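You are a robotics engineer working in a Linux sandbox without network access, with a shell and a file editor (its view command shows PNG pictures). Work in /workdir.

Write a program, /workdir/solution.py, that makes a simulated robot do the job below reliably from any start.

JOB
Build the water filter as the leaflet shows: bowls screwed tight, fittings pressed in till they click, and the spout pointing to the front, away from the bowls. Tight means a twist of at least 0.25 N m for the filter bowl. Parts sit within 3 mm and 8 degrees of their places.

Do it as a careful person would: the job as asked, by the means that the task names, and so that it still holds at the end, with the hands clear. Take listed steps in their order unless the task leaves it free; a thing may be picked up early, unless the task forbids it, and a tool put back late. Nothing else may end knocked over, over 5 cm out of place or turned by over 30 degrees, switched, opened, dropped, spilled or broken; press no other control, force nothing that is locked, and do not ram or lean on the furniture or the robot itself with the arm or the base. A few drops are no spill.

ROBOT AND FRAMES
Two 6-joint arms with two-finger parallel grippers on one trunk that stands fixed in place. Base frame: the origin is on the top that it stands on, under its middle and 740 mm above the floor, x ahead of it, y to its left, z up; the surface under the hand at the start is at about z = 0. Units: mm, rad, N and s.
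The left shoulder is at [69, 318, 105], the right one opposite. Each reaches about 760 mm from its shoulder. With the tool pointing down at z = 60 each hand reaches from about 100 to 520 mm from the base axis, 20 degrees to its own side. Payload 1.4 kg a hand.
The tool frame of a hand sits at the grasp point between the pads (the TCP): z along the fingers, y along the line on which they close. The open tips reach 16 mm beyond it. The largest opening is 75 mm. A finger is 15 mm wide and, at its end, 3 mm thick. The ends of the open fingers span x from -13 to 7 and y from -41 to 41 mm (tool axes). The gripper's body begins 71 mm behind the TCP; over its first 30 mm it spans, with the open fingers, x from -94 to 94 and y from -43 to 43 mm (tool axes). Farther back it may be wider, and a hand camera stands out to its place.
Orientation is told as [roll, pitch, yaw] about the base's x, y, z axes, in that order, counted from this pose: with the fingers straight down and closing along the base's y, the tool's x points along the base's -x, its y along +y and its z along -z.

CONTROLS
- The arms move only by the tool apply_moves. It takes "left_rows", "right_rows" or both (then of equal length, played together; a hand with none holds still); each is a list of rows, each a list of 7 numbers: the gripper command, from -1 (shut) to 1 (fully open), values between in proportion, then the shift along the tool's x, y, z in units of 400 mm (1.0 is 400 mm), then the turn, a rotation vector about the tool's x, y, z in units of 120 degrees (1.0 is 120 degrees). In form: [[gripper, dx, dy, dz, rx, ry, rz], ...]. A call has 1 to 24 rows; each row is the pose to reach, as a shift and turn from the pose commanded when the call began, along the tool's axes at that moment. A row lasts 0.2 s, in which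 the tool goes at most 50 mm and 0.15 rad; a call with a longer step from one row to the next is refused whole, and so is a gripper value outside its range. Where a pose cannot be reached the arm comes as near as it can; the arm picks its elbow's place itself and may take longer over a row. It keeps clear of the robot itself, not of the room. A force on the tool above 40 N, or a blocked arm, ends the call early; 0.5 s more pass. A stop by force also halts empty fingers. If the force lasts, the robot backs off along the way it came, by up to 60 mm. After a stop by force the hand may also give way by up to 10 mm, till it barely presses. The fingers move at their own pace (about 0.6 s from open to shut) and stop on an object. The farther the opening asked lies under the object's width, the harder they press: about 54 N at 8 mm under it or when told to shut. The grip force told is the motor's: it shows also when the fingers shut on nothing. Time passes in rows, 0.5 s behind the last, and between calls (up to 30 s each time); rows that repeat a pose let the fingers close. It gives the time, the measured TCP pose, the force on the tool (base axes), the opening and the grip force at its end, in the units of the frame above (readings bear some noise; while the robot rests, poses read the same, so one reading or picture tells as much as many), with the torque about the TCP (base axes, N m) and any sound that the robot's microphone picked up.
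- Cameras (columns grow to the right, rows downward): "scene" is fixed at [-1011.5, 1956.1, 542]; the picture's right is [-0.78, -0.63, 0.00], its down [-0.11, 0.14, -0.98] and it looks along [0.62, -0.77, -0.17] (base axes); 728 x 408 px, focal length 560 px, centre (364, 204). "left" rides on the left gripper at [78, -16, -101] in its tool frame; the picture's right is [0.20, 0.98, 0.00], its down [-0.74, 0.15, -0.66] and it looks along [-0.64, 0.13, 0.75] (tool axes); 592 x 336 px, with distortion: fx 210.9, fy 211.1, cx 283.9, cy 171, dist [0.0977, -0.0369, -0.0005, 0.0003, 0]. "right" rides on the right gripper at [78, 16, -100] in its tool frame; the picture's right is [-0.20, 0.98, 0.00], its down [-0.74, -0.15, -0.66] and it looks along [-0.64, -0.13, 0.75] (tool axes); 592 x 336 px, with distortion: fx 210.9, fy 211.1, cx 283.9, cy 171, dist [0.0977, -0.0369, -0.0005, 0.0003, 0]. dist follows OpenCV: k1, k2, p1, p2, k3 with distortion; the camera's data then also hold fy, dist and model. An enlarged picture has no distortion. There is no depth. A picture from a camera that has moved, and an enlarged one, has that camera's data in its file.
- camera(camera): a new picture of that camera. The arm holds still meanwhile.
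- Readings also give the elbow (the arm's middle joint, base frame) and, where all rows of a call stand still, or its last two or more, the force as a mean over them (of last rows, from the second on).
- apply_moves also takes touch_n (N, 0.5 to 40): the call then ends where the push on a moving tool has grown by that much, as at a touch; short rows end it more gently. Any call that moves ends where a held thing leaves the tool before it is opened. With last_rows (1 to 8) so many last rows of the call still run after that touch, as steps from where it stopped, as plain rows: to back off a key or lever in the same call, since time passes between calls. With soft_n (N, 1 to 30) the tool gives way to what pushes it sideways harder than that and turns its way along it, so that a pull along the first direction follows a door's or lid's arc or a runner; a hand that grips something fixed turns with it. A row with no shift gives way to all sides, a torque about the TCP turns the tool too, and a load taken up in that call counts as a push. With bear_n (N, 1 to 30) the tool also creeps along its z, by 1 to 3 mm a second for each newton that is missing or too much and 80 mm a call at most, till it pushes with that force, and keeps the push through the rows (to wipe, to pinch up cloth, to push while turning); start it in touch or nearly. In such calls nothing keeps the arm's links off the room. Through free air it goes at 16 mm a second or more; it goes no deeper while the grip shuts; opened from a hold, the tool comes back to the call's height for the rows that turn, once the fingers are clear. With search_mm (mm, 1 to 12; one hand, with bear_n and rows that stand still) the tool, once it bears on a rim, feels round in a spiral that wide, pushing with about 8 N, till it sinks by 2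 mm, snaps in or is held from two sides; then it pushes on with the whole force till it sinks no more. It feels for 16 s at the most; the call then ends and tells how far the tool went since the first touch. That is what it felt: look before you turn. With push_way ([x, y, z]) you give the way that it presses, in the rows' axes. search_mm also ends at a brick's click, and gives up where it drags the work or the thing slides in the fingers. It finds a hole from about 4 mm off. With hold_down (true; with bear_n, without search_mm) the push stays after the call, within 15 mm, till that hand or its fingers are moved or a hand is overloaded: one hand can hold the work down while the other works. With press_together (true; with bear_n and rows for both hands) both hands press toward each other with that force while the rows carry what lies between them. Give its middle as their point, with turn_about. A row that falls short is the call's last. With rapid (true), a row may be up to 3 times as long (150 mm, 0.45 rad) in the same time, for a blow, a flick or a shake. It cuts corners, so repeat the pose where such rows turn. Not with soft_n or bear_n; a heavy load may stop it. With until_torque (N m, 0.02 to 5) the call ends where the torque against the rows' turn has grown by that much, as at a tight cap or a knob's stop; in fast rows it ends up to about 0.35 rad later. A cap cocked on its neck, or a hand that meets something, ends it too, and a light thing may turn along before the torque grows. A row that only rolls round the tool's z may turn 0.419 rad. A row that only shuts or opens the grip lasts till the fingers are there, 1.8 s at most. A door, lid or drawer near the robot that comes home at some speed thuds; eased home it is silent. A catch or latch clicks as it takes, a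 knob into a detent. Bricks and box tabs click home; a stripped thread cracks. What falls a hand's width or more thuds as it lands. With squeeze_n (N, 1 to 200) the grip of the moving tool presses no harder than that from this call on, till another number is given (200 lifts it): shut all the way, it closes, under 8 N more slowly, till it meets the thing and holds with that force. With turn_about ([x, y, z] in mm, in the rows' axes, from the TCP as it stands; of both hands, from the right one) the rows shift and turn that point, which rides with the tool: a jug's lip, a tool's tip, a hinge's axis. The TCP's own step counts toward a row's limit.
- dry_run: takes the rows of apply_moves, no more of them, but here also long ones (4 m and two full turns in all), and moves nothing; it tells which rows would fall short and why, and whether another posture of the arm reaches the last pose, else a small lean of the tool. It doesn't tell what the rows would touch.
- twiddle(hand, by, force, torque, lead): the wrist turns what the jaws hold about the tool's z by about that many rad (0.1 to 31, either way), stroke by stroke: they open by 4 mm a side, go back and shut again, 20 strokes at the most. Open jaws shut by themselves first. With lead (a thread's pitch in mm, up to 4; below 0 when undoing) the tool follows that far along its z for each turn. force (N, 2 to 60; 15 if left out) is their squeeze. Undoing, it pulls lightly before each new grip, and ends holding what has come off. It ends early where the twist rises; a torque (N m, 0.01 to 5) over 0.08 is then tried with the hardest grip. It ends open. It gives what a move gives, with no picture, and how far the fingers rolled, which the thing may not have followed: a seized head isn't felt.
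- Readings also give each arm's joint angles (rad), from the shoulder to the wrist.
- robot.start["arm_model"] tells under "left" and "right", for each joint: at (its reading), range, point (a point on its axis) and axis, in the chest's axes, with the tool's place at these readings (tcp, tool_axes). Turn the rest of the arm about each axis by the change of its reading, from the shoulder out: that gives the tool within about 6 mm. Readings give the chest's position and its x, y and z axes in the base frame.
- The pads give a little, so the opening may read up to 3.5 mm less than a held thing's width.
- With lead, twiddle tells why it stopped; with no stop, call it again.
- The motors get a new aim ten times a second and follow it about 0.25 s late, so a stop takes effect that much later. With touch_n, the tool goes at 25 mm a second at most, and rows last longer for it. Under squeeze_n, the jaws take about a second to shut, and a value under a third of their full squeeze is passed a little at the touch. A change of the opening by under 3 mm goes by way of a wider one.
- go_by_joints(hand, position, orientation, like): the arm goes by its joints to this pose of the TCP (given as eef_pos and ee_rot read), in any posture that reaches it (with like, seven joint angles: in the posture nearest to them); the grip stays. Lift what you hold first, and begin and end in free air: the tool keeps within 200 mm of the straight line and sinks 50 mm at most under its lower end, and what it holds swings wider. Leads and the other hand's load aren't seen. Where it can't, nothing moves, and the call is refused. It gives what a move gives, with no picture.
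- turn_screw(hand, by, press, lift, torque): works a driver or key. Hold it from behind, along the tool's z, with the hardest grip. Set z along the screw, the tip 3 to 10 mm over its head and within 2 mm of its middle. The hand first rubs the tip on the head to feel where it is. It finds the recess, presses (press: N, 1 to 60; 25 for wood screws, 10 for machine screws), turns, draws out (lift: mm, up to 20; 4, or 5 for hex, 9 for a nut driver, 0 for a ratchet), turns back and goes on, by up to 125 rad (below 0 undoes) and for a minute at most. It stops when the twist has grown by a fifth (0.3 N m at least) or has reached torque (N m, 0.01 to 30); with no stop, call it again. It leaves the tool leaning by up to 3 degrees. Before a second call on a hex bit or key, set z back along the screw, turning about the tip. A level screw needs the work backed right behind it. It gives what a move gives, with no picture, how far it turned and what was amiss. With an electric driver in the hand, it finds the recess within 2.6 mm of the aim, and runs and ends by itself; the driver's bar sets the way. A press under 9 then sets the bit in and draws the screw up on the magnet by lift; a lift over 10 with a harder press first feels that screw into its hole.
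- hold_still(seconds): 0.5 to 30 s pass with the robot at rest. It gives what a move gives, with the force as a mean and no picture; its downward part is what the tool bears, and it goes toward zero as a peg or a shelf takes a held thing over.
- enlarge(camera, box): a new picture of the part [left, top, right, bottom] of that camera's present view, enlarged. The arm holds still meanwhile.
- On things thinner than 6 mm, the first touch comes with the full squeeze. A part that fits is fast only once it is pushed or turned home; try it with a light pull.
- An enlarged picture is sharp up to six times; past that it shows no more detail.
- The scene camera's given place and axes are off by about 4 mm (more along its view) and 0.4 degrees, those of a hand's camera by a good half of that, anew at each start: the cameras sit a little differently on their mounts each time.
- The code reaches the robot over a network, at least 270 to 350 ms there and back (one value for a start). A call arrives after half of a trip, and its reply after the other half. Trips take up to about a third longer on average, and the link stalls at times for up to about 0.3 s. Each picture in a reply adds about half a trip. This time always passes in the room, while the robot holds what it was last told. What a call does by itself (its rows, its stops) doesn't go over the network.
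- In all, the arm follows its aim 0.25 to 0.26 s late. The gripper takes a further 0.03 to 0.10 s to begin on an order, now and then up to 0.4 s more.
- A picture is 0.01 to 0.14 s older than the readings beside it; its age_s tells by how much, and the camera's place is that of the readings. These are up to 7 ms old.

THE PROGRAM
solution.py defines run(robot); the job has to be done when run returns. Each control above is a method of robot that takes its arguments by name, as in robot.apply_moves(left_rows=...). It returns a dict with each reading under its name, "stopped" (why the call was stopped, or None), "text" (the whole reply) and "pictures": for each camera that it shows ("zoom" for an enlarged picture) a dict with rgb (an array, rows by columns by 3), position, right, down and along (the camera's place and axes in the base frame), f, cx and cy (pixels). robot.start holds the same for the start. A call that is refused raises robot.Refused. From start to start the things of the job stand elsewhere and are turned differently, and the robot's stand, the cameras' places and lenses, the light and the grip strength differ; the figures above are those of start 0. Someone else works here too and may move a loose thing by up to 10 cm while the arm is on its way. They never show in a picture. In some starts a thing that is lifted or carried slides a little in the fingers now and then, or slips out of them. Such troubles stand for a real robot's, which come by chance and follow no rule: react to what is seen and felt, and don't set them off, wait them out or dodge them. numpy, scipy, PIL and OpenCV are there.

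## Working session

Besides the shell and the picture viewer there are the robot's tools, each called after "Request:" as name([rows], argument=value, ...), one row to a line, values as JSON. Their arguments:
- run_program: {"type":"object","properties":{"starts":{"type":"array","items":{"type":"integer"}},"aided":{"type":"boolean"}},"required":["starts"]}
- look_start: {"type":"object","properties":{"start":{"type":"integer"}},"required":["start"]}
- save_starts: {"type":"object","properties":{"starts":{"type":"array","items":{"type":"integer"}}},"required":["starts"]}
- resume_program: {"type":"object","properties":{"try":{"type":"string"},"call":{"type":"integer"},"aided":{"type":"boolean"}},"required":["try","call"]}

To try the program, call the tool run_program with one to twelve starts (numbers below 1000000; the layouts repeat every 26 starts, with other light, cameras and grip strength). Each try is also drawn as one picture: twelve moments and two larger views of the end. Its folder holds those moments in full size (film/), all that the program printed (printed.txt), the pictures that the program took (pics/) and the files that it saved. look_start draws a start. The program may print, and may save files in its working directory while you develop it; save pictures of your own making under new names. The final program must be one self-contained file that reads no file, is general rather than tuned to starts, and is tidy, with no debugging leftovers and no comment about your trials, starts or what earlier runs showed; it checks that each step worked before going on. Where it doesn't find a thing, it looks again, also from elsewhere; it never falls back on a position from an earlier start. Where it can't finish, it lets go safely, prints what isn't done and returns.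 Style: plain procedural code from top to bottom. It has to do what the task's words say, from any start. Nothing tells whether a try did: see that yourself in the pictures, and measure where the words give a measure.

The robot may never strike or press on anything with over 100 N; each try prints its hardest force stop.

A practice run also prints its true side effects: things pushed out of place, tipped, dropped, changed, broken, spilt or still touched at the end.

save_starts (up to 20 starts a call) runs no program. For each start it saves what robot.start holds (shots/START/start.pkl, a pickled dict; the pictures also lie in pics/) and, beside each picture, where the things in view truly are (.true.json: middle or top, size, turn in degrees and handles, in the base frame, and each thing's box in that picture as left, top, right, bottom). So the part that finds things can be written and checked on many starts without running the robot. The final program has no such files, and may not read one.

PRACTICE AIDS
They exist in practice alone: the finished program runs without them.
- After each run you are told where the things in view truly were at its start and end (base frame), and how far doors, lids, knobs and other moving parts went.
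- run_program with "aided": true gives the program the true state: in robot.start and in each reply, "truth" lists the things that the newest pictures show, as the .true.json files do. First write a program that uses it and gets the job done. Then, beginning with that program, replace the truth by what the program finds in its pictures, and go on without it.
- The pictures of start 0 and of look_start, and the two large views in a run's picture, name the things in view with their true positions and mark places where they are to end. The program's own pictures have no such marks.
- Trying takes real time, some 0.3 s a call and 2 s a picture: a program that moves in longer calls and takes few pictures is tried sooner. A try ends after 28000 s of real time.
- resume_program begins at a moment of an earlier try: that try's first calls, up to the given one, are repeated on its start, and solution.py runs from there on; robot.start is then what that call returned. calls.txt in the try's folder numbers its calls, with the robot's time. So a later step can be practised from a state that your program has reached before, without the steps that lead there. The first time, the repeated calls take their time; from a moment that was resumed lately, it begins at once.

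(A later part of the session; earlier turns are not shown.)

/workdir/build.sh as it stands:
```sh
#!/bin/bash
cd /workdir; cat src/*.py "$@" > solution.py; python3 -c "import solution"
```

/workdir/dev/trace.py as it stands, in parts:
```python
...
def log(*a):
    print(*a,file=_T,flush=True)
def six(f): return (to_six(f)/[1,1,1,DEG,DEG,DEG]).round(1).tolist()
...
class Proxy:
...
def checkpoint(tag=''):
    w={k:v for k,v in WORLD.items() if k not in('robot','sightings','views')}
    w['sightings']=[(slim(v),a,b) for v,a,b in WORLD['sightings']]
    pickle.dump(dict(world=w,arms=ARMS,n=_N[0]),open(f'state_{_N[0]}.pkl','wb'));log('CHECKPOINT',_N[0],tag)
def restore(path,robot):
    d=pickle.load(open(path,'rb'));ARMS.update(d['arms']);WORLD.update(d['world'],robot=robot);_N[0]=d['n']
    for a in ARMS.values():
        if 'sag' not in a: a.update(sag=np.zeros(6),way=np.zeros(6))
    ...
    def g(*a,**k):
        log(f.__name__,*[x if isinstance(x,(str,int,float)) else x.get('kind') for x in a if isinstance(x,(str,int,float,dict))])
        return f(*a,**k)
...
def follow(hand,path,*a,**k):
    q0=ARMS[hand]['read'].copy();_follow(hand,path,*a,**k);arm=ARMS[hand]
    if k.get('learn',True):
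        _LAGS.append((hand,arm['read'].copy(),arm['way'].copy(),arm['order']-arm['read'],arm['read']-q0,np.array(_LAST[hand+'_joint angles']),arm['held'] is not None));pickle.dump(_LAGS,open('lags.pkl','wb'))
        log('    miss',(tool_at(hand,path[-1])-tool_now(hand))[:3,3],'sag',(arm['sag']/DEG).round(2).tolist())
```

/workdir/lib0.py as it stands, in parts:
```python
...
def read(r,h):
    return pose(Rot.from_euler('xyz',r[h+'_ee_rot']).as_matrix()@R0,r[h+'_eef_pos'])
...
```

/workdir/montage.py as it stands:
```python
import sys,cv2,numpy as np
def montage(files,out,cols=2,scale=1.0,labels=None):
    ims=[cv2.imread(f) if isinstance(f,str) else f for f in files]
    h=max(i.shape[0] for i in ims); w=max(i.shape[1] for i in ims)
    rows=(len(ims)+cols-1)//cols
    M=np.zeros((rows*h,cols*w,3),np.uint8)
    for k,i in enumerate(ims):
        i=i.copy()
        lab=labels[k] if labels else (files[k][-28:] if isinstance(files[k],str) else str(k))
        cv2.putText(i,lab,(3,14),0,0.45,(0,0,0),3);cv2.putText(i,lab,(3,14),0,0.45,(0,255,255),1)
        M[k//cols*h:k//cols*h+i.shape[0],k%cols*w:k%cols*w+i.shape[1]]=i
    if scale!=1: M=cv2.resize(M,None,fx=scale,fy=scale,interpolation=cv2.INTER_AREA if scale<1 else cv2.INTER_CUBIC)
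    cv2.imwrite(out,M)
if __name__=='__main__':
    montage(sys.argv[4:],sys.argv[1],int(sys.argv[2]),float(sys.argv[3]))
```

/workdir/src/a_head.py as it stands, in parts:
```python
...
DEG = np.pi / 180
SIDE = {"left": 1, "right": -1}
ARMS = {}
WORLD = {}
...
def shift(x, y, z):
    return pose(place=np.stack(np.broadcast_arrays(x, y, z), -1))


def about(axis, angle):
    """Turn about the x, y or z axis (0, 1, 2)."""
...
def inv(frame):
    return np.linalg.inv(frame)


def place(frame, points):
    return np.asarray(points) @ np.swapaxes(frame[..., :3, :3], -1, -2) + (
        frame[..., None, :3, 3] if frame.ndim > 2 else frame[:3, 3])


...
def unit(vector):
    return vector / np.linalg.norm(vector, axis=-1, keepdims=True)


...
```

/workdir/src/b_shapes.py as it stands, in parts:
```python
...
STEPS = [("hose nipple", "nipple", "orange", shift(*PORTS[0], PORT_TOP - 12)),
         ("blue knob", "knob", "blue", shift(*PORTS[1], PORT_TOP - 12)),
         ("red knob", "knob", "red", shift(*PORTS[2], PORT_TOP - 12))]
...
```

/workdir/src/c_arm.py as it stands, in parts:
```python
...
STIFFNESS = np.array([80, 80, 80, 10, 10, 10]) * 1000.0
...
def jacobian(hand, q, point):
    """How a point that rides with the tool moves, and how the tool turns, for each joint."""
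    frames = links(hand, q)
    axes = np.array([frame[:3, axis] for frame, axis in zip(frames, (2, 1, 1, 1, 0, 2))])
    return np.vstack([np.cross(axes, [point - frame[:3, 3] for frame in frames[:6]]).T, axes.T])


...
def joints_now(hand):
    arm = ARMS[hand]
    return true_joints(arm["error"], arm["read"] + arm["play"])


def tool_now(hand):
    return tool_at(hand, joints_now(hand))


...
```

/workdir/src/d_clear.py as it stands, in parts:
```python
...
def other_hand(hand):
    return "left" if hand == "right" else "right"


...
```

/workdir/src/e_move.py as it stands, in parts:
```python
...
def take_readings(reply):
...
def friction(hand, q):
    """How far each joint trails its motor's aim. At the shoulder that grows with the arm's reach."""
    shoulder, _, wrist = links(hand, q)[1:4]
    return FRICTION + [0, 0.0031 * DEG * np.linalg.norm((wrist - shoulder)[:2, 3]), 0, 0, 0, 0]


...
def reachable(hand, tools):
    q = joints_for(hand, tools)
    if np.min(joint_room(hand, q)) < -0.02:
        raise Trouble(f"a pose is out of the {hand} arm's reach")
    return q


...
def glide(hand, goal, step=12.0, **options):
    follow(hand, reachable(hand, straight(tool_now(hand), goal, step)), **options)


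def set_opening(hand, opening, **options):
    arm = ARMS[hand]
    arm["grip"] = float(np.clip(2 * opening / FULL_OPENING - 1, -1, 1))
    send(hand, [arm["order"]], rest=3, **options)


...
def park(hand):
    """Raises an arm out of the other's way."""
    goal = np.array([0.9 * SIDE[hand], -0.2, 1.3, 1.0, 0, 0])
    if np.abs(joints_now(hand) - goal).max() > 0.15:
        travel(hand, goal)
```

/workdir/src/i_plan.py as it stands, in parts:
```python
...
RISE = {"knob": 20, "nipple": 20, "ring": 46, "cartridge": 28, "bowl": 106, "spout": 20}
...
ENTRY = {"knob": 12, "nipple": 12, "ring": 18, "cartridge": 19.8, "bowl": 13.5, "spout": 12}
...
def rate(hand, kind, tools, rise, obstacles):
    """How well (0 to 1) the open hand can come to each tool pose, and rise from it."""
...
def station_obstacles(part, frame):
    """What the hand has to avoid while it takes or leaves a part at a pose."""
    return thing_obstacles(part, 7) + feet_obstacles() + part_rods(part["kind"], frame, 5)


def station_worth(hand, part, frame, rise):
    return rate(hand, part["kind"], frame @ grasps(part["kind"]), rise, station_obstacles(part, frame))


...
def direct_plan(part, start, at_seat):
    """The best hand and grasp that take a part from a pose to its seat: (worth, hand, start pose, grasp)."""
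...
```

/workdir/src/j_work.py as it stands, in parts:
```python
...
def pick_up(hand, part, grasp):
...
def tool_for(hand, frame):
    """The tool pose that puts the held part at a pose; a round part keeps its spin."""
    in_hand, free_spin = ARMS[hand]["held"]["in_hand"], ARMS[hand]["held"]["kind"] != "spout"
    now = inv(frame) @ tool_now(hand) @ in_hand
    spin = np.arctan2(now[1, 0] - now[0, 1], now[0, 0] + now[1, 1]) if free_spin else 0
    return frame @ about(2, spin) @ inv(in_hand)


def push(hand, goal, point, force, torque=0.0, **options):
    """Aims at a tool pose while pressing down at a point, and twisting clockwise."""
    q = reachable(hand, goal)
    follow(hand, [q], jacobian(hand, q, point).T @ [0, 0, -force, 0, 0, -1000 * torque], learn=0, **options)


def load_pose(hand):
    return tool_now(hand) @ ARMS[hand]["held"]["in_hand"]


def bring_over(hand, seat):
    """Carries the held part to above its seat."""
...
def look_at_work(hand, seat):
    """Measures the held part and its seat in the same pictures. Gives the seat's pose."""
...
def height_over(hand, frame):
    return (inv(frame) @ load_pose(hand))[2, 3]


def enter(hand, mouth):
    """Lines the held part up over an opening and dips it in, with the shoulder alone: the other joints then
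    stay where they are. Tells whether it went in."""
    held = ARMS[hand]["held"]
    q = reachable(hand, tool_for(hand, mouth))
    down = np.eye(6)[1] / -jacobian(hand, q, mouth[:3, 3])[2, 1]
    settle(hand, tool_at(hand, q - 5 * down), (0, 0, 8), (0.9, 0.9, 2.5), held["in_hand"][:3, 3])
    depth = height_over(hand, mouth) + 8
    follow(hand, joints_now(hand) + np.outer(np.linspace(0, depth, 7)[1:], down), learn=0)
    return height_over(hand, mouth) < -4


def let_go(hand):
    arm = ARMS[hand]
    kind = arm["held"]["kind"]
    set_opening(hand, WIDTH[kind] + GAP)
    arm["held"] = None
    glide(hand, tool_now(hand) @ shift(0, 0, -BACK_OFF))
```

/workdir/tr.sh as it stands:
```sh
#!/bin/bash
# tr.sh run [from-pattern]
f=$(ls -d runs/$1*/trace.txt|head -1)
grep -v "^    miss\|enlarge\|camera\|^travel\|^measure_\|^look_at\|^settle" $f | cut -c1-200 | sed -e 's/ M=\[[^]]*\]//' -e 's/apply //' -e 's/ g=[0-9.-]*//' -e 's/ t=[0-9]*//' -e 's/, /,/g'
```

```bash
cd /workdir && python3 - <<'EOF'
s=open('src/j_work.py').read()
s=s.replace('''    depth = height_over(hand, mouth) + 8
    follow(hand, joints_now(hand) + np.outer(np.linspace(0, depth, 7)[1:], down), learn=0)
    return height_over(hand, mouth) < -4
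''','''    path = joints_now(hand) + np.outer(np.linspace(0, height_over(hand, mouth) + 8, 7)[1:], down)
    for extra in (0, 900, 1800):
        follow(hand, path[-1:] if extra else path, extra * unit(down), learn=0)
        if height_over(hand, mouth) < -4:
            return True
    return False
''')
open('src/j_work.py','w').write(s)
EOF
cat > dev/m1.py <<'EOF'
def run(robot):
    robot=Proxy(robot)
    restore('/workdir/runs/018_start1/state_289.pkl',robot)
    _QUIET[0]=False
    take_readings(robot.start)
    def rel(): return six(inv(S)@load_pose(hand))
    hand='left';name,kind,colour,seat=STEPS[8]
    S=look_at_work(hand,seat)
    ok=enter(hand,S@shift(0,0,ENTRY[kind]));log('entered',ok,rel())
    now=inv(S)@load_pose(hand)
    goal=tool_for(hand,S@shift(now[0,3],now[1,3],0));glide(hand,goal,3,learn=0);push(hand,goal,S[:3,3],3);log('at',rel())
    let_go(hand);WORLD['fitted'].append(dict(kind=kind,seat=seat));checkpoint()
    name,kind,colour,seat=STEPS[9]
    best=None
    for part in [p for p in WORLD['loose'] if (p['kind'],p['colour'])==(kind,colour)]:
        at={h:station_worth(h,part,WORLD['base']@seat,RISE[kind]) for h in SIDE}
        pl=direct_plan(part,part['pose'],at)
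        if best is None or pl[0]>best[0][0]: best=pl,part
    (w,hand,f,g),part=best
    log('PLAN',name,w,hand,six(g),np.arccos(-g[2,2])/DEG);park(other_hand(hand))
    pick_up(hand,part,g);checkpoint()
    bring_over(hand,seat)
    S=look_at_work(hand,seat);log('at',rel());checkpoint()
    ok=enter(hand,S@shift(0,0,98.5));log('entered',ok,rel())
    if not ok: return
    glide(hand,tool_for(hand,S@shift(0,0,ENTRY[kind]+9)),7);log('at',rel())
    S=look_at_work(hand,seat);log('at',rel());checkpoint()
    ok=enter(hand,S@shift(0,0,ENTRY[kind]));log('entered',ok,rel())
    now=inv(S)@load_pose(hand)
    goal=tool_for(hand,S@shift(now[0,3],now[1,3],now[2,3]-2))
    for F in (2,4,6):
        push(hand,goal,S[:3,3],F);log('at',rel())
    S=look_at_work(hand,seat);log('at',rel());checkpoint()
EOF
./build.sh dev/trace.py dev/m1.py
```

```text
(no output)
```

Request:
resume_program(try="018_start1", call=289)

```text
start 1: the program ran to its end; ended at 615 s after 35 calls; force stops 0; side effects: wf bowl0 is still touched; picture: runs/019_start1/film.png
truly, at the start (base frame, mm): filter base middle [450.0, 97.0, 36.0], turned -84.0 degrees; seal ring middle [208.0, 310.0, 23.0], turned 96.0 degrees; sediment cartridge middle [425.0, 373.0, 43.0], turned 42.0 degrees; seal ring middle [218.0, 224.0, 23.0], turned 96.0 degrees; carbon cartridge middle [330.0, 285.0, 43.0], turned -50.0 degrees; seal ring middle [227.0, 139.0, 23.0], turned 96.0 degrees; ceramic cartridge middle [558.0, 303.0, 43.0], turned 84.0 degrees; filter bowl middle [306.0, -191.0, 54.0], turned 71.0 degrees; filter bowl middle [406.0, -180.0, 54.0], turned 107.0 degrees; filter bowl middle [490.0, -134.0, 54.0], turned 76.0 degrees; hose nipple middle [184.0, -25.0, 23.0],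 turned 154.0 degrees; blue knob middle [134.0, -100.0, 17.0], turned 115.0 degrees; red knob middle [309.0, 16.0, 17.0], turned 68.0 degrees; spout middle [238.0, -130.0, 73.0], turned 0.0 degrees; corner post middle [410.0, -260.0, 50.0], turned 90.0 degrees; glass peg middle [454.0, -260.0, 60.0], turned 90.0 degrees
truly, at the end (base frame, mm): filter base middle [450.0, 97.0, 36.0], turned -84.0 degrees; seal ring middle [481.0, 11.0, 37.0], turned 23.0 degrees; sediment cartridge middle [462.0, 187.0, 95.0], turned 51.0 degrees; seal ring middle [471.0, 100.0, 37.0], turned 73.0 degrees; carbon cartridge middle [471.0, 99.0, 95.0], turned -40.0 degrees; seal ring middle [462.0, 187.0, 37.0], turned 164.0 degrees; ceramic cartridge middle [481.0, 11.0, 95.0], turned 32.0 degrees; filter bowl middle [462.0, 187.0, 102.0], turned 67.0 degrees; filter bowl middle [406.0, -180.0, 54.0], turned 107.0 degrees; filter bowl middle [490.0, -134.0, 54.0], turned 76.0 degrees; hose nipple middle [396.0, 224.0, 59.0], turned -169.0 degrees; blue knob middle [405.0, 137.0, 53.0], turned -159.0 degrees; red knob middle [415.0, 49.0, 53.0], turned 13.0 degrees; spout middle [238.0, -130.0, 73.0], turned 0.0 degrees; ring board middle [218.0, 224.0, 12.0], turned -84.0 degrees; filter leaflet middle [650.0, -23.0, 133.0], turned -90.0 degrees
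```

```bash
cd /workdir && ./tr.sh 019 | awk '/PLAN/{p=1} p' ; cd runs/019_start1; ls *.jpg; python3 ../../montage.py ../../tmp/m.png 2 1 $(ls o*.jpg | tail -8)
```

```text
PLAN bowl 1 0.7834847515823911 left [-0.7,0.4,75.4,37.7,140.8,-11.9] 35.00000000000001
pick_up left bowl
  #299 l n=10 p=[334.3,-196.9,333.1] F=[3.2,-4.2,1.7] w=71.0
  #300 l n=11 p=[276.1,-173.7,138.0] F=[1.1,-1.3,2.1] w=71.0
    fit 1v 2b s=0.70 n=336 d=[-0.1,0.8,0.6,0.1,0.0,-0.1]
    fit 1v 2b s=0.70 n=334 d=[-0.0,0.0,0.0,-0.0,0.0,-0.0]
  #302 l n=5 p=[293.6,-179.5,109.2] F=[-1.4,-0.5,1.7] w=71.0
    fit 1v 2b s=0.71 n=309 d=[0.1,-0.3,0.1,-0.1,-0.1,-0.0]
    fit 1v 2b s=0.72 n=309 d=[0.0,-0.0,-0.0,0.0,0.0,-0.0]
  #304 l n=7 p=[307.8,-190.5,81.6] F=[-2.6,8.2,-2.1] w=71.0
  #305 l n=7 p=[310.0,-189.7,84.5] F=[-3.6,7.6,-2.3] w=71.0
  #306 l n=4 p=[310.0,-190.1,84.5] F=[-3.1,7.0,0.5] w=52.4
  #307 l n=6 p=[308.7,-187.3,111.0] F=[-4.3,9.5,-4.0] w=52.4
CHECKPOINT 307 
bring_over left
  #308 l n=2 p=[309.9,-189.3,132.2] F=[-3.1,8.1,-2.8] w=52.4
  #309 l n=10 p=[374.7,-160.3,381.4] F=[2.8,-7.0,4.2] w=52.4
  #310 l n=16 p=[467.1,190.1,225.4] F=[5.8,-2.4,2.7] w=52.4
    fit 1v 2b s=0.72 n=327 d=[-0.4,0.7,0.7,-0.2,-0.0,0.1]
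    fit 1v 2b s=0.72 n=329 d=[0.0,-0.0,-0.0,-0.0,0.0,0.0]
    fit 2v 16b s=0.79 n=569 d=[1.0,-0.3,-0.8,0.2,-0.3,0.1]
    fit 2v 16b s=0.78 n=568 d=[0.0,0.1,-0.0,0.0,-0.0,-0.0]
at [-1.1,4.0,111.0,0.3,0.2,79.9]
CHECKPOINT 312 
enter left
  #313 l n=7 p=[461.8,187.2,217.9] F=[5.5,1.0,2.7] w=52.4
  #314 l n=8 p=[464.5,186.8,207.9] F=[-2.3,0.2,-0.4] w=52.4
entered True [-0.2,0.2,93.5,-0.8,0.9,79.7]
  #315 l n=13 p=[462.6,186.3,137.0] F=[5.7,0.2,0.9] w=52.4
at [-1.1,-0.4,22.7,0.1,0.1,79.8]
    fit 1v 2b s=0.57 n=330 d=[-0.1,0.1,0.1,0.0,0.2,-0.0]
    fit 1v 2b s=0.57 n=329 d=[-0.0,0.0,0.0,-0.0,0.0,0.0]
    fit 2v 16b s=0.67 n=1316 d=[0.1,0.3,0.3,0.1,-0.1,0.1]
    fit 2v 16b s=0.67 n=1319 d=[0.0,-0.0,-0.0,0.0,-0.0,0.0]
at [-0.3,-1.1,21.5,-0.1,0.0,79.7]
CHECKPOINT 317 
enter left
  #318 l n=7 p=[463.2,185.7,135.1] F=[1.7,0.8,1.8] w=52.4
  #319 l n=8 p=[464.4,186.4,124.3] F=[-4.9,1.6,0.3] w=52.4
entered True [-0.3,0.0,8.8,-0.1,0.7,80.1]
push left 2
  #320 l n=3 p=[464.5,188.7,124.4] F=[5.0,-1.9,5.3] w=52.4
at [-0.1,0.5,8.9,0.2,-0.2,80.1]
push left 4
  #321 l n=3 p=[464.3,188.7,123.3] F=[-2.1,-0.9,8.1] w=52.4
at [-0.3,-0.0,7.8,0.0,0.1,80.0]
push left 6
  #322 l n=3 p=[464.0,188.8,123.7] F=[3.3,-1.7,7.7] w=52.4
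at [-0.5,-0.2,8.2,0.0,0.0,80.2]
    fit 1v 2b s=0.56 n=329 d=[-0.0,0.0,0.1,0.2,0.4,-0.1]
    fit 1v 2b s=0.56 n=329 d=[0.0,0.0,-0.0,0.0,0.0,-0.0]
    fit 2v 16b s=0.66 n=1326 d=[0.3,-1.0,-0.8,-0.3,-0.1,0.1]
    fit 2v 16b s=0.66 n=1322 d=[0.0,0.0,-0.0,0.0,-0.0,-0.0]
at [-0.9,0.6,9.4,0.0,0.1,80.2]
CHECKPOINT 324 
o290.jpg
o291.jpg
o301.jpg
o303.jpg
o311.jpg
o312.jpg
o316.jpg
o317.jpg
o323.jpg
o324.jpg
```

View /workdir/tmp/m.png

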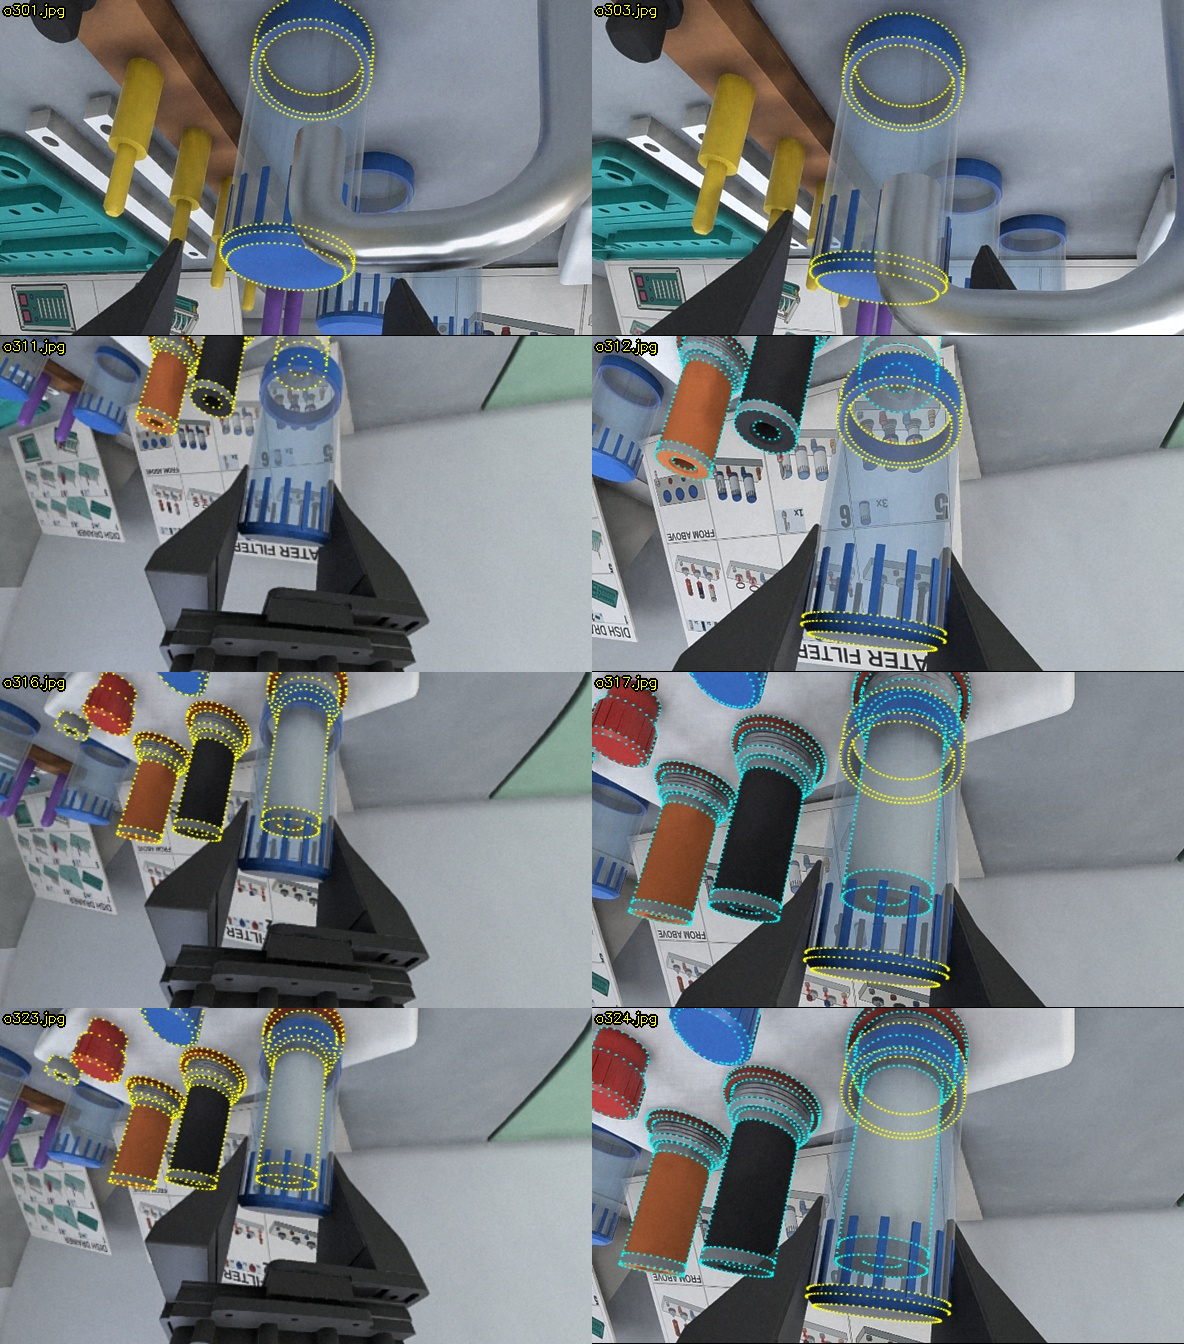

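```bash
cd /workdir && cat > dev/m1.py <<'EOF'
def run(robot):
    robot=Proxy(robot)
    restore('/workdir/runs/019_start1/state_324.pkl',robot)
    _QUIET[0]=False
    take_readings(robot.start)
    def rel(): return six(inv(S)@load_pose(hand))
    hand='left';name,kind,colour,seat=STEPS[9];arm=ARMS[hand]
    S=look_at_work(hand,seat);held=arm['held']
    g=inv(held['in_hand']);B=load_pose(hand);z=(inv(S)@B)[2,3]
    spin0=np.arctan2((inv(S)@B)[1,0],(inv(S)@B)[0,0])
    spins=spin0+np.arange(-180,180,10)*DEG
    w=rate(hand,kind,S@shift(0,0,4)@about(2,spins)@g,0,station_obstacles(held,S))
    log(w.round(2).tolist())
    ok=w>0.3;i=j=18
    while ok[i-1]: i-=1
    while ok[j+1]: j+=1
    lo,hi=spins[i],spins[j];log('range',(lo-spin0)/DEG,(hi-spin0)/DEG)
    a=spin0;total=0
    def torque():
        q=joints_now(hand);J=jacobian(hand,q,place(S,[0,0,0]))
        t=STIFFNESS*(arm['order']-arm['read']-arm['sag']-arm['way']*friction(hand,q))
        W=np.linalg.solve(J.T,t);r=tool_now(hand)[:3,3]-S[:3,3]
        return 'lagW %s Tz %.2f | read %.2f'%(W[:3],-W[5]/1000,arm['moment'][2]+np.cross(r,arm['force'])[2]/1000),-W[5]/1000
    for stroke in range(14):
        while a-0.1>=lo:
            path=reachable(hand,S@shift(0,0,z)@about(2,a-np.linspace(0,0.15,4)[1:])@g);a-=0.15;total+=0.15
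            follow(hand,path,jacobian(hand,path[-1],S[:3,3]).T@[0,0,-3,0,0,0],learn=0)
            n=inv(S)@load_pose(hand);z=n[2,3];txt,T=torque()
            log('S %.2f'%total,rel()[:3],'behind %.1f'%((np.arctan2(n[1,0],n[0,0])-a+np.pi)%(2*np.pi)/DEG-180),txt,WORLD['heard'])
            if T>0.45:
                look_at_work(hand,seat);log(rel());checkpoint();return
        set_opening(hand,73)
        path=reachable(hand,S@shift(0,0,z)@about(2,np.linspace(a,hi,12)[1:])@g);a=hi
        follow(hand,path);log('back',rel())
        set_opening(hand,0)
        S=look_at_work(hand,seat);g=inv(held['in_hand']);z=(inv(S)@load_pose(hand))[2,3];log('seen',rel());checkpoint()
EOF
./build.sh dev/trace.py dev/m1.py
```

```text
(no output)
```

Request:
resume_program(try="019_start1", call=324)

```text
start 1: the program ran to its end; ended at 624 s after 7 calls; force stops 0; side effects: wf bowl0 is still touched; picture: runs/020_start1/film.png
truly, at the start (base frame, mm): filter base middle [450.0, 97.0, 36.0], turned -84.0 degrees; seal ring middle [208.0, 310.0, 23.0], turned 96.0 degrees; sediment cartridge middle [425.0, 373.0, 43.0], turned 42.0 degrees; seal ring middle [218.0, 224.0, 23.0], turned 96.0 degrees; carbon cartridge middle [330.0, 285.0, 43.0], turned -50.0 degrees; seal ring middle [227.0, 139.0, 23.0], turned 96.0 degrees; ceramic cartridge middle [558.0, 303.0, 43.0], turned 84.0 degrees; filter bowl middle [306.0, -191.0, 54.0], turned 71.0 degrees; filter bowl middle [406.0, -180.0, 54.0], turned 107.0 degrees; filter bowl middle [490.0, -134.0, 54.0], turned 76.0 degrees; hose nipple middle [184.0, -25.0, 23.0], turned 154.0 degrees; blue knob middle [134.0, -100.0, 17.0], turned 115.0 degrees; red knob middle [309.0, 16.0, 17.0],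 turned 68.0 degrees; spout middle [238.0, -130.0, 73.0], turned 0.0 degrees; corner post middle [410.0, -260.0, 50.0], turned 90.0 degrees; glass peg middle [454.0, -260.0, 60.0], turned 90.0 degrees
truly, at the end (base frame, mm): filter base middle [450.0, 97.0, 36.0], turned -84.0 degrees; seal ring middle [481.0, 12.0, 37.0], turned 23.0 degrees; sediment cartridge middle [459.0, 193.0, 98.0], turned 12.0 degrees; seal ring middle [471.0, 100.0, 37.0], turned 73.0 degrees; carbon cartridge middle [471.0, 99.0, 95.0], turned -40.0 degrees; seal ring middle [462.0, 187.0, 37.0], turned 164.0 degrees; ceramic cartridge middle [481.0, 11.0, 95.0], turned 32.0 degrees; filter bowl middle [462.0, 187.0, 163.0], turned 38.0 degrees; filter bowl middle [406.0, -180.0, 54.0], turned 107.0 degrees; filter bowl middle [490.0, -134.0, 54.0], turned 76.0 degrees; hose nipple middle [396.0, 224.0, 59.0], turned -169.0 degrees; blue knob middle [405.0, 137.0, 53.0], turned -159.0 degrees; red knob middle [415.0, 49.0, 53.0], turned 13.0 degrees; spout middle [238.0, -130.0, 73.0], turned 0.0 degrees; filter leaflet middle [650.0, -23.0, 133.0], turned -90.0 degrees; ring board middle [218.0, 224.0, 12.0], turned -84.0 degrees
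```

```bash
cd /workdir && cut -c1-220 runs/020_start1/trace.txt
```

```text
look_at_work left
  #325 camera {'camera': 'left'}
  #326 enlarge {'camera': 'left', 'box': [135, 0, 528, 223]}
measure_load left None
    fit 1v 2b s=0.18 n=339 d=[-1.8, -0.5, 3.8, 0.1, 4.5, -0.1]
    fit 1v 2b s=0.18 n=340 d=[-1.0, 0.2, 0.8, 0.2, 0.7, -0.2]
measure_seat left
    fit 2v 16b s=0.37 n=402 d=[-4.8, -3.8, 2.0, -0.9, 0.4, 0.6]
    fit 2v 16b s=0.36 n=403 d=[-0.3, -0.5, 0.2, -0.2, 0.1, 0.0]
[0.0, 0.0, 0.0, 0.0, 0.0, 0.0, 0.0, 0.0, 0.0, 0.0, 0.0, 0.0, 0.0, 0.0, 0.69, 0.88, 0.88, 0.88, 0.88, 0.88, 0.88, 0.88, 0.88, 0.87, 0.86, 0.85, 0.57, 0.0, 0.0, 0.0, 0.0, 0.0, 0.0, 0.0, 0.0, 0.0]
range -40.0 79.99999999999999
  #327 t=619 apply l n=6 p=[476.5, 177.8, 195.9] F=[-3.0, -4.3, -2.1] M=[-0.37, -0.36, 0.07] w=52.4 g=53.2
S 0.15 [25.2, 19.4, 78.8] behind -2.4 lagW [-6.1  4.1 -3. ] Tz -0.21 | read -0.04 
  #328 t=621 apply l n=5 p=[473.6, 180.2, 197.4] F=[-1.3, -3.9, -3.0] M=[-0.35, -0.25, 0.08] w=52.4 g=52.7
S 0.30 [21.6, 13.6, 80.0] behind -2.1 lagW [-5.9  4.1 -1.3] Tz -0.22 | read 0.02 
  #329 t=623 apply l n=5 p=[470.7, 180.1, 198.3] F=[-4.0, -3.9, -3.3] M=[-0.32, -0.22, 0.09] w=52.4 g=52.5
S 0.45 [21.4, 9.7, 80.8] behind -2.2 lagW [1.1 4.6 2.6] Tz 0.50 | read 0.01 
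look_at_work left
  #330 camera {'camera': 'left'}
  #331 enlarge {'camera': 'left', 'box': [110, 0, 497, 220]}
measure_load left None
    fit 1v 2b s=0.18 n=342 d=[-0.0, -0.1, 2.5, 0.5, -0.7, -0.5]
    fit 1v 2b s=0.20 n=340 d=[-0.9, -0.5, 1.1, -0.3, 1.4, 0.3]
measure_seat left
    fit 2v 16b s=0.65 n=632 d=[-1.7, -0.4, -1.5, -0.1, 0.1, 0.2]
    fit 2v 16b s=0.65 n=634 d=[-0.4, -0.2, 0.1, 0.0, -0.1, 0.0]
[23.8, 9.5, 78.7, 0.1, -2.8, 49.8]
CHECKPOINT 331 
```

```bash
cd /workdir && ls && wc -l src/*.py dev/*.py && ls runs | tail -30 && tail -5 runs/019_start1/calls.txt && head -5 runs/019_start1/calls.txt && ls runs/019_start1
```

```text
D.py
build.sh
cal1.py
cal2.py
cal3.py
cal4.py
dev
exp1.py
exp2.py
exp3.py
exp4.py
exp5.py
kin0.py
lib0.py
montage.py
pics
rect.py
runs
shots
solution.py
src
start0
survey.py
t.py
t2.py
t3.py
tmp
tr.sh
trace.txt
vis0.py
   79 src/a_head.py
   68 src/b_shapes.py
   96 src/c_arm.py
  131 src/d_clear.py
  184 src/e_move.py
  194 src/f_see.py
  173 src/g_survey.py
  198 src/h_find.py
   76 src/i_plan.py
  132 src/j_work.py
   17 src/z_run.py
   28 dev/close.py
   84 dev/common.py
   36 dev/m1.py
   14 dev/m2.py
   12 dev/survey.py
   66 dev/trace.py
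 1588 total
002_start1
004_start23
005_start12
006_start1
006_start2
007_start22
007_start9
008_start7
009_start7
010_start0
010_start1
011_start0
011_start1
011_start12
011_start14
011_start2
011_start22
011_start25
011_start3
011_start4
011_start9
012_start1
013_start1
014_start1
015_start1
016_start1
017_start1
018_start1
019_start1
020_start1
320 611.2 s apply_moves
321 612.7 s apply_moves
322 614.1 s apply_moves
323 614.5 s camera
324 615.0 s enlarge
1 1.9 s apply_moves
2 3.0 s go_by_joints
3 5.0 s apply_moves
4 6.0 s go_by_joints
5 9.7 s apply_moves
calls.txt
film
film.png
lags.pkl
o290.jpg
o291.jpg
o301.jpg
o303.jpg
o311.jpg
o312.jpg
o316.jpg
o317.jpg
o323.jpg
o324.jpg
pics
printed.txt
solution.py
state_298.pkl
state_307.pkl
state_312.pkl
state_317.pkl
state_324.pkl
trace.txt
v290.pkl
v291.pkl
v301.pkl
v303.pkl
v311.pkl
v312.pkl
v316.pkl
v317.pkl
v323.pkl
v324.pkl
```

```bash
cd /workdir && cat src/a_head.py src/b_shapes.py src/c_arm.py
```

```text
"""Builds the water filter as its leaflet shows.

Order: nipple and knobs, seal rings, cartridges, bowls, spout. The arms first calibrate themselves on
the filter base, whose shape is known. All places are then measured with the hand cameras, by fitting
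the outlines of the parts to the pictures. Units: mm, rad, N. Poses are 4 x 4 matrices.
"""
import itertools

import cv2
import numpy as np
from scipy import ndimage
from scipy.sparse.csgraph import dijkstra
from scipy.spatial.transform import Rotation

DEG = np.pi / 180
SIDE = {"left": 1, "right": -1}
ARMS = {}
WORLD = {}
RANDOM = np.random.default_rng(0)


class Trouble(Exception):
    """A step didn't work."""


# ---------------------------------------------------------------- poses

def pose(turn=np.eye(3), place=(0, 0, 0)):
    turn, place = np.asarray(turn, float), np.asarray(place, float)
    out = np.zeros(np.broadcast_shapes(turn.shape[:-2], place.shape[:-1]) + (4, 4))
    out[..., :3, :3], out[..., :3, 3], out[..., 3, 3] = turn, place, 1
    return out


def shift(x, y, z):
    return pose(place=np.stack(np.broadcast_arrays(x, y, z), -1))


def about(axis, angle):
    """Turn about the x, y or z axis (0, 1, 2)."""
    i, j = (axis + 1) % 3, (axis + 2) % 3
    out = np.zeros(np.shape(angle) + (4, 4)) + np.eye(4)
    out[..., i, i] = out[..., j, j] = np.cos(angle)
    out[..., j, i], out[..., i, j] = np.sin(angle), -np.sin(angle)
    return out


def inv(frame):
    return np.linalg.inv(frame)


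def place(frame, points):
    return np.asarray(points) @ np.swapaxes(frame[..., :3, :3], -1, -2) + (
        frame[..., None, :3, 3] if frame.ndim > 2 else frame[:3, 3])


def from_six(six):
    return pose(cv2.Rodrigues(np.array(six[3:], float))[0], six[:3])


def to_six(frame):
    return np.r_[frame[:3, 3], Rotation.from_matrix(frame[:3, :3]).as_rotvec()]


def unit(vector):
    return vector / np.linalg.norm(vector, axis=-1, keepdims=True)


def frame_along(start, end):
    """A frame at start whose z points to end."""
    z = unit(np.subtract(end, start, dtype=float))
    x = unit(np.cross(np.eye(3)[np.abs(z).argmin()], z))
    return pose(np.stack([x, np.cross(z, x), z], 1), start)


def angle_between(a, b):
    return np.arccos(np.clip(unit(a) @ unit(b), -1, 1))


# ---------------------------------------------------------------- shapes
# A shape is a list of (lathe, pose). A lathe is a turned body about z: its outer and inner profile as
# (radius, height), and the circles that show as edges in a picture.

def lathe(outer, inner=(), circles=None):
    return {"outer": np.array(outer, float), "inner": np.array(inner, float),
            "circles": list(outer) + list(inner) if circles is None else circles}


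def tube(points, radius):
    return [(lathe([(radius, 0), (radius, np.linalg.norm(np.subtract(b, a)))], circles=[]), frame_along(a, b))
            for a, b in zip(points, points[1:])]


def moved(frame, shape):
    return [(body, frame @ at) for body, at in shape]


STEM = [(3.6, 0), (5, 1.5), (5, 12)]
BEND = np.arange(0, 91, 30) * DEG
HOOK = ([(0, 0, 48)] + [(0, -21 + 21 * np.cos(a), 104.5 + 21 * np.sin(a)) for a in BEND]
        + [(0, -38.5 - 13 * np.sin(a), 112.5 + 13 * np.cos(a)) for a in BEND] + [(0, -51.5, 100)])
SHAPES = {
    "knob": [(lathe(STEM + [(12, 12.01), (12.85, 12.85), (13.1, 31), (11, 33)],
                    circles=[(3.6, 0), (12.85, 12.85), (13.1, 31), (11, 33)]), pose())],
    "nipple": [(lathe(STEM + [(10.4, 12.01), (10.4, 21.25), (8.07, 21.26), (8.07, 42.1), (6.45, 46)],
                      circles=[(3.6, 0), (10.4, 12), (10.4, 21.25), (8.2, 36.65), (8.2, 38.8), (6.45, 46), (4, 46)]),
                pose())],
    "ring": [(lathe([(27.55, 0), (27.55, 4.5)], [(23.75, 0), (23.75, 4.5)]), pose())],
    "cartridge": [(lathe([(17.9, 0), (17.9, 85)], [(9.7, 0), (7.6, 2), (7.6, 83), (9.7, 85)],
                         [(18, 0), (18, 6.7), (18, 78.3), (18, 85), (7.6, 2), (7.6, 83)]), pose())],
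    "bowl": [(lathe([(27.3, 0), (27.3, 11.8)], [(23.6, 0), (23.6, 11.8)]), pose()),
             (lathe([(27, 101.1), (27, 104), (24, 107)]), pose())],
    "spout": [(lathe(STEM + [(13.5, 12.01), (13.5, 40), (6, 48)],
                     circles=[(3.6, 0), (13.5, 12), (13.5, 40)]), pose())] + tube(HOOK, 6),
}
# Cylinders that enclose each kind of part: (start, end, radius).
HULLS = {
    "knob": [((0, 0, 0), (0, 0, 12), 5), ((0, 0, 12), (0, 0, 33), 13)],
    "nipple": [((0, 0, 0), (0, 0, 12), 5), ((0, 0, 12), (0, 0, 21), 10.5), ((0, 0, 21), (0, 0, 46), 8.3)],
    "ring": [((0, 0, 0), (0, 0, 4.5), 27.5)],
    "cartridge": [((0, 0, 0), (0, 0, 85), 18)],
    "bowl": [((0, 0, 0), (0, 0, 107), 27.5)],
    "spout": [((0, 0, 0), (0, 0, 12), 5), ((0, 0, 12), (0, 0, 44), 13.5)]
    + [(HOOK[a], HOOK[b], 6) for a, b in ((0, 2), (2, 4), (4, 6), (6, 9))],
}

# The filter base: x runs from IN to OUT, the ports are on the side of -y, z = 0 is the table.
DECK, PORT_TOP, HEAD_TOP, PEG_TOP = 34.2, 47.7, 52.2, 72.0
PORTS = [(x, -40) for x in (-132, -44, 44, 132)]
HEADS = [(x, 22) for x in (-88, 0, 88)]
PORT = lathe([(10.8, DECK), (10.8, PORT_TOP)], [(5.15, DECK), (5.15, PORT_TOP - 0.6), (6.2, PORT_TOP)],
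             [(10.8, DECK), (10.8, PORT_TOP), (5.15, PORT_TOP - 0.6)])
HEAD = lathe([(23, DECK), (23, 49.4), (20.6, HEAD_TOP), (7, HEAD_TOP + 0.01), (7, 69), (5, PEG_TOP)],
             circles=[(23, DECK), (23, 49.4), (20.6, HEAD_TOP), (7, HEAD_TOP), (5, PEG_TOP)])
BASE = [(PORT, shift(x, y, 0)) for x, y in PORTS] + [(HEAD, shift(x, y, 0)) for x, y in HEADS]

# The parts in the leaflet's order: name, kind, colour, seat on the base.
STEPS = [("hose nipple", "nipple", "orange", shift(*PORTS[0], PORT_TOP - 12)),
         ("blue knob", "knob", "blue", shift(*PORTS[1], PORT_TOP - 12)),
         ("red knob", "knob", "red", shift(*PORTS[2], PORT_TOP - 12))]
STEPS += [(f"seal ring {i + 1}", "ring", "red", shift(*HEADS[i], DECK)) for i in range(3)]
STEPS += [(f"{name} cartridge", "cartridge", colour, shift(*head, HEAD_TOP)) for name, colour, head in
          zip(("sediment", "carbon", "ceramic"), ("white", "black", "orange"), HEADS)]
STEPS += [(f"bowl {i + 1}", "bowl", "blue", shift(*HEADS[i], DECK + 4.5)) for i in range(3)]
STEPS += [("spout", "spout", "chrome", shift(*PORTS[3], PORT_TOP - 12))]


# ---------------------------------------------------------------- the arms' geometry
# Joint angles: base, shoulder, elbow, wrist pitch, wrist swing, roll; signed alike for both arms.

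LOW = np.array([-2.4, -1.535, 0.40, -1.535, -1.535, -2.059])
HIGH = np.array([2.4, 2.059, 3.0, 1.535, 1.535, 2.059])
MIDDLE = np.array([0, 0.5, 1.3, 1.0, 0, 0])
HOME = np.array([0, 0.44, 1.29, 1.42, 0, 0])
STIFFNESS = np.array([80, 80, 80, 10, 10, 10]) * 1000.0
FRICTION = np.array([0.42, 0.25, 0.92, 0.8, 0.62, 0.68]) * DEG
LEAST_MOVE = np.array([0.4, 0.6, 0.6, 0.9, 0.9, 0.9]) * DEG
BASE_PLAY = 0.18 * DEG
DOWN = about(1, np.pi)
FULL_OPENING = 75.0


def links(hand, q):
    """The frame of each joint and, last, of the tool."""
    q = np.moveaxis(np.asarray(q), -1, 0)
    base = shift(60, 300 * SIDE[hand], 105) @ about(2, q[0])
    shoulder = base @ shift(20, 0, 0) @ about(1, q[1])
    elbow = shoulder @ shift(0, 0, 264) @ about(1, q[2] - np.pi / 2)
    pitch = elbow @ shift(245, 0, 60) @ about(1, q[3] - np.pi / 2)
    swing = pitch @ shift(0, 0, -74) @ about(0, q[4])
    roll = swing @ about(2, q[5])
    return base, shoulder, elbow, pitch, swing, roll, roll @ DOWN @ shift(44, 0, 166.3)


def solve_joints(hand, tool):
    """Joint angles for a tool pose; NaN where the arm is too short."""
    wrist = tool @ shift(-44, 0, -166.3)
    x, y, z = np.moveaxis(wrist[..., :3, 3] - [60, 300 * SIDE[hand], 105], -1, 0)
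    heading = np.arctan2(y, x)
    m = about(2, -heading) @ tool @ DOWN
    pitch = np.arctan2(m[..., 0, 2], m[..., 2, 2])
    out, up = np.hypot(x, y) - 20 + 74 * np.sin(pitch), z + 74 * np.cos(pitch)
    forearm = np.hypot(245, 60)
    cosine = (out ** 2 + up ** 2 - 264 ** 2 - forearm ** 2) / (2 * 264 * forearm)
    bend = np.arccos(np.where(np.abs(cosine) <= 1, cosine, np.nan))
    shoulder = np.arctan2(out, up) - np.arctan2(forearm * np.sin(bend), 264 + forearm * cosine)
    elbow = bend + np.arctan2(60, 245)
    return np.stack([heading, shoulder, elbow, pitch + np.pi - shoulder - elbow,
                     -np.arcsin(np.clip(m[..., 1, 2], -1, 1)), np.arctan2(m[..., 1, 0], m[..., 1, 1])], -1)


def jacobian(hand, q, point):
    """How a point that rides with the tool moves, and how the tool turns, for each joint."""
    frames = links(hand, q)
    axes = np.array([frame[:3, axis] for frame, axis in zip(frames, (2, 1, 1, 1, 0, 2))])
    return np.vstack([np.cross(axes, [point - frame[:3, 3] for frame in frames[:6]]).T, axes.T])


# The readings are not the truth. Each arm's error is: joint offsets, joint gains, a shift and turn of
# its foot, a shift and turn of its camera. Plans are made in true terms, orders in the readings' terms.
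ERROR_SPREAD = np.r_[[2.5 * DEG] * 6, [0.01] * 6, [15] * 3, [0.2 * DEG] * 3, [2.5] * 3, [0.25 * DEG] * 3]


def true_joints(error, read):
    return read + error[:6] + error[6:12] * (read - MIDDLE)


def read_joints(hand, q):
    error = ARMS[hand]["error"]
    return (q - error[:6] + error[6:12] * MIDDLE) / (1 + error[6:12])


def foot(hand):
    return from_six(ARMS[hand]["error"][12:18])


def camera_mount(hand):
    return from_six(ARMS[hand]["error"][18:]) @ ARMS[hand]["mount"]


def tool_at(hand, q):
    return foot(hand) @ links(hand, q)[-1]


def joints_for(hand, tool):
    return solve_joints(hand, inv(foot(hand)) @ tool)


def joints_now(hand):
    arm = ARMS[hand]
    return true_joints(arm["error"], arm["read"] + arm["play"])


def tool_now(hand):
    return tool_at(hand, joints_now(hand))


def joint_room(hand, q):
    """Distance to the nearest joint limit; negative where the pose is out of reach."""
    read = read_joints(hand, q)
    return np.nan_to_num(np.minimum(read - LOW, HIGH - read).min(-1), nan=-1.0)
```

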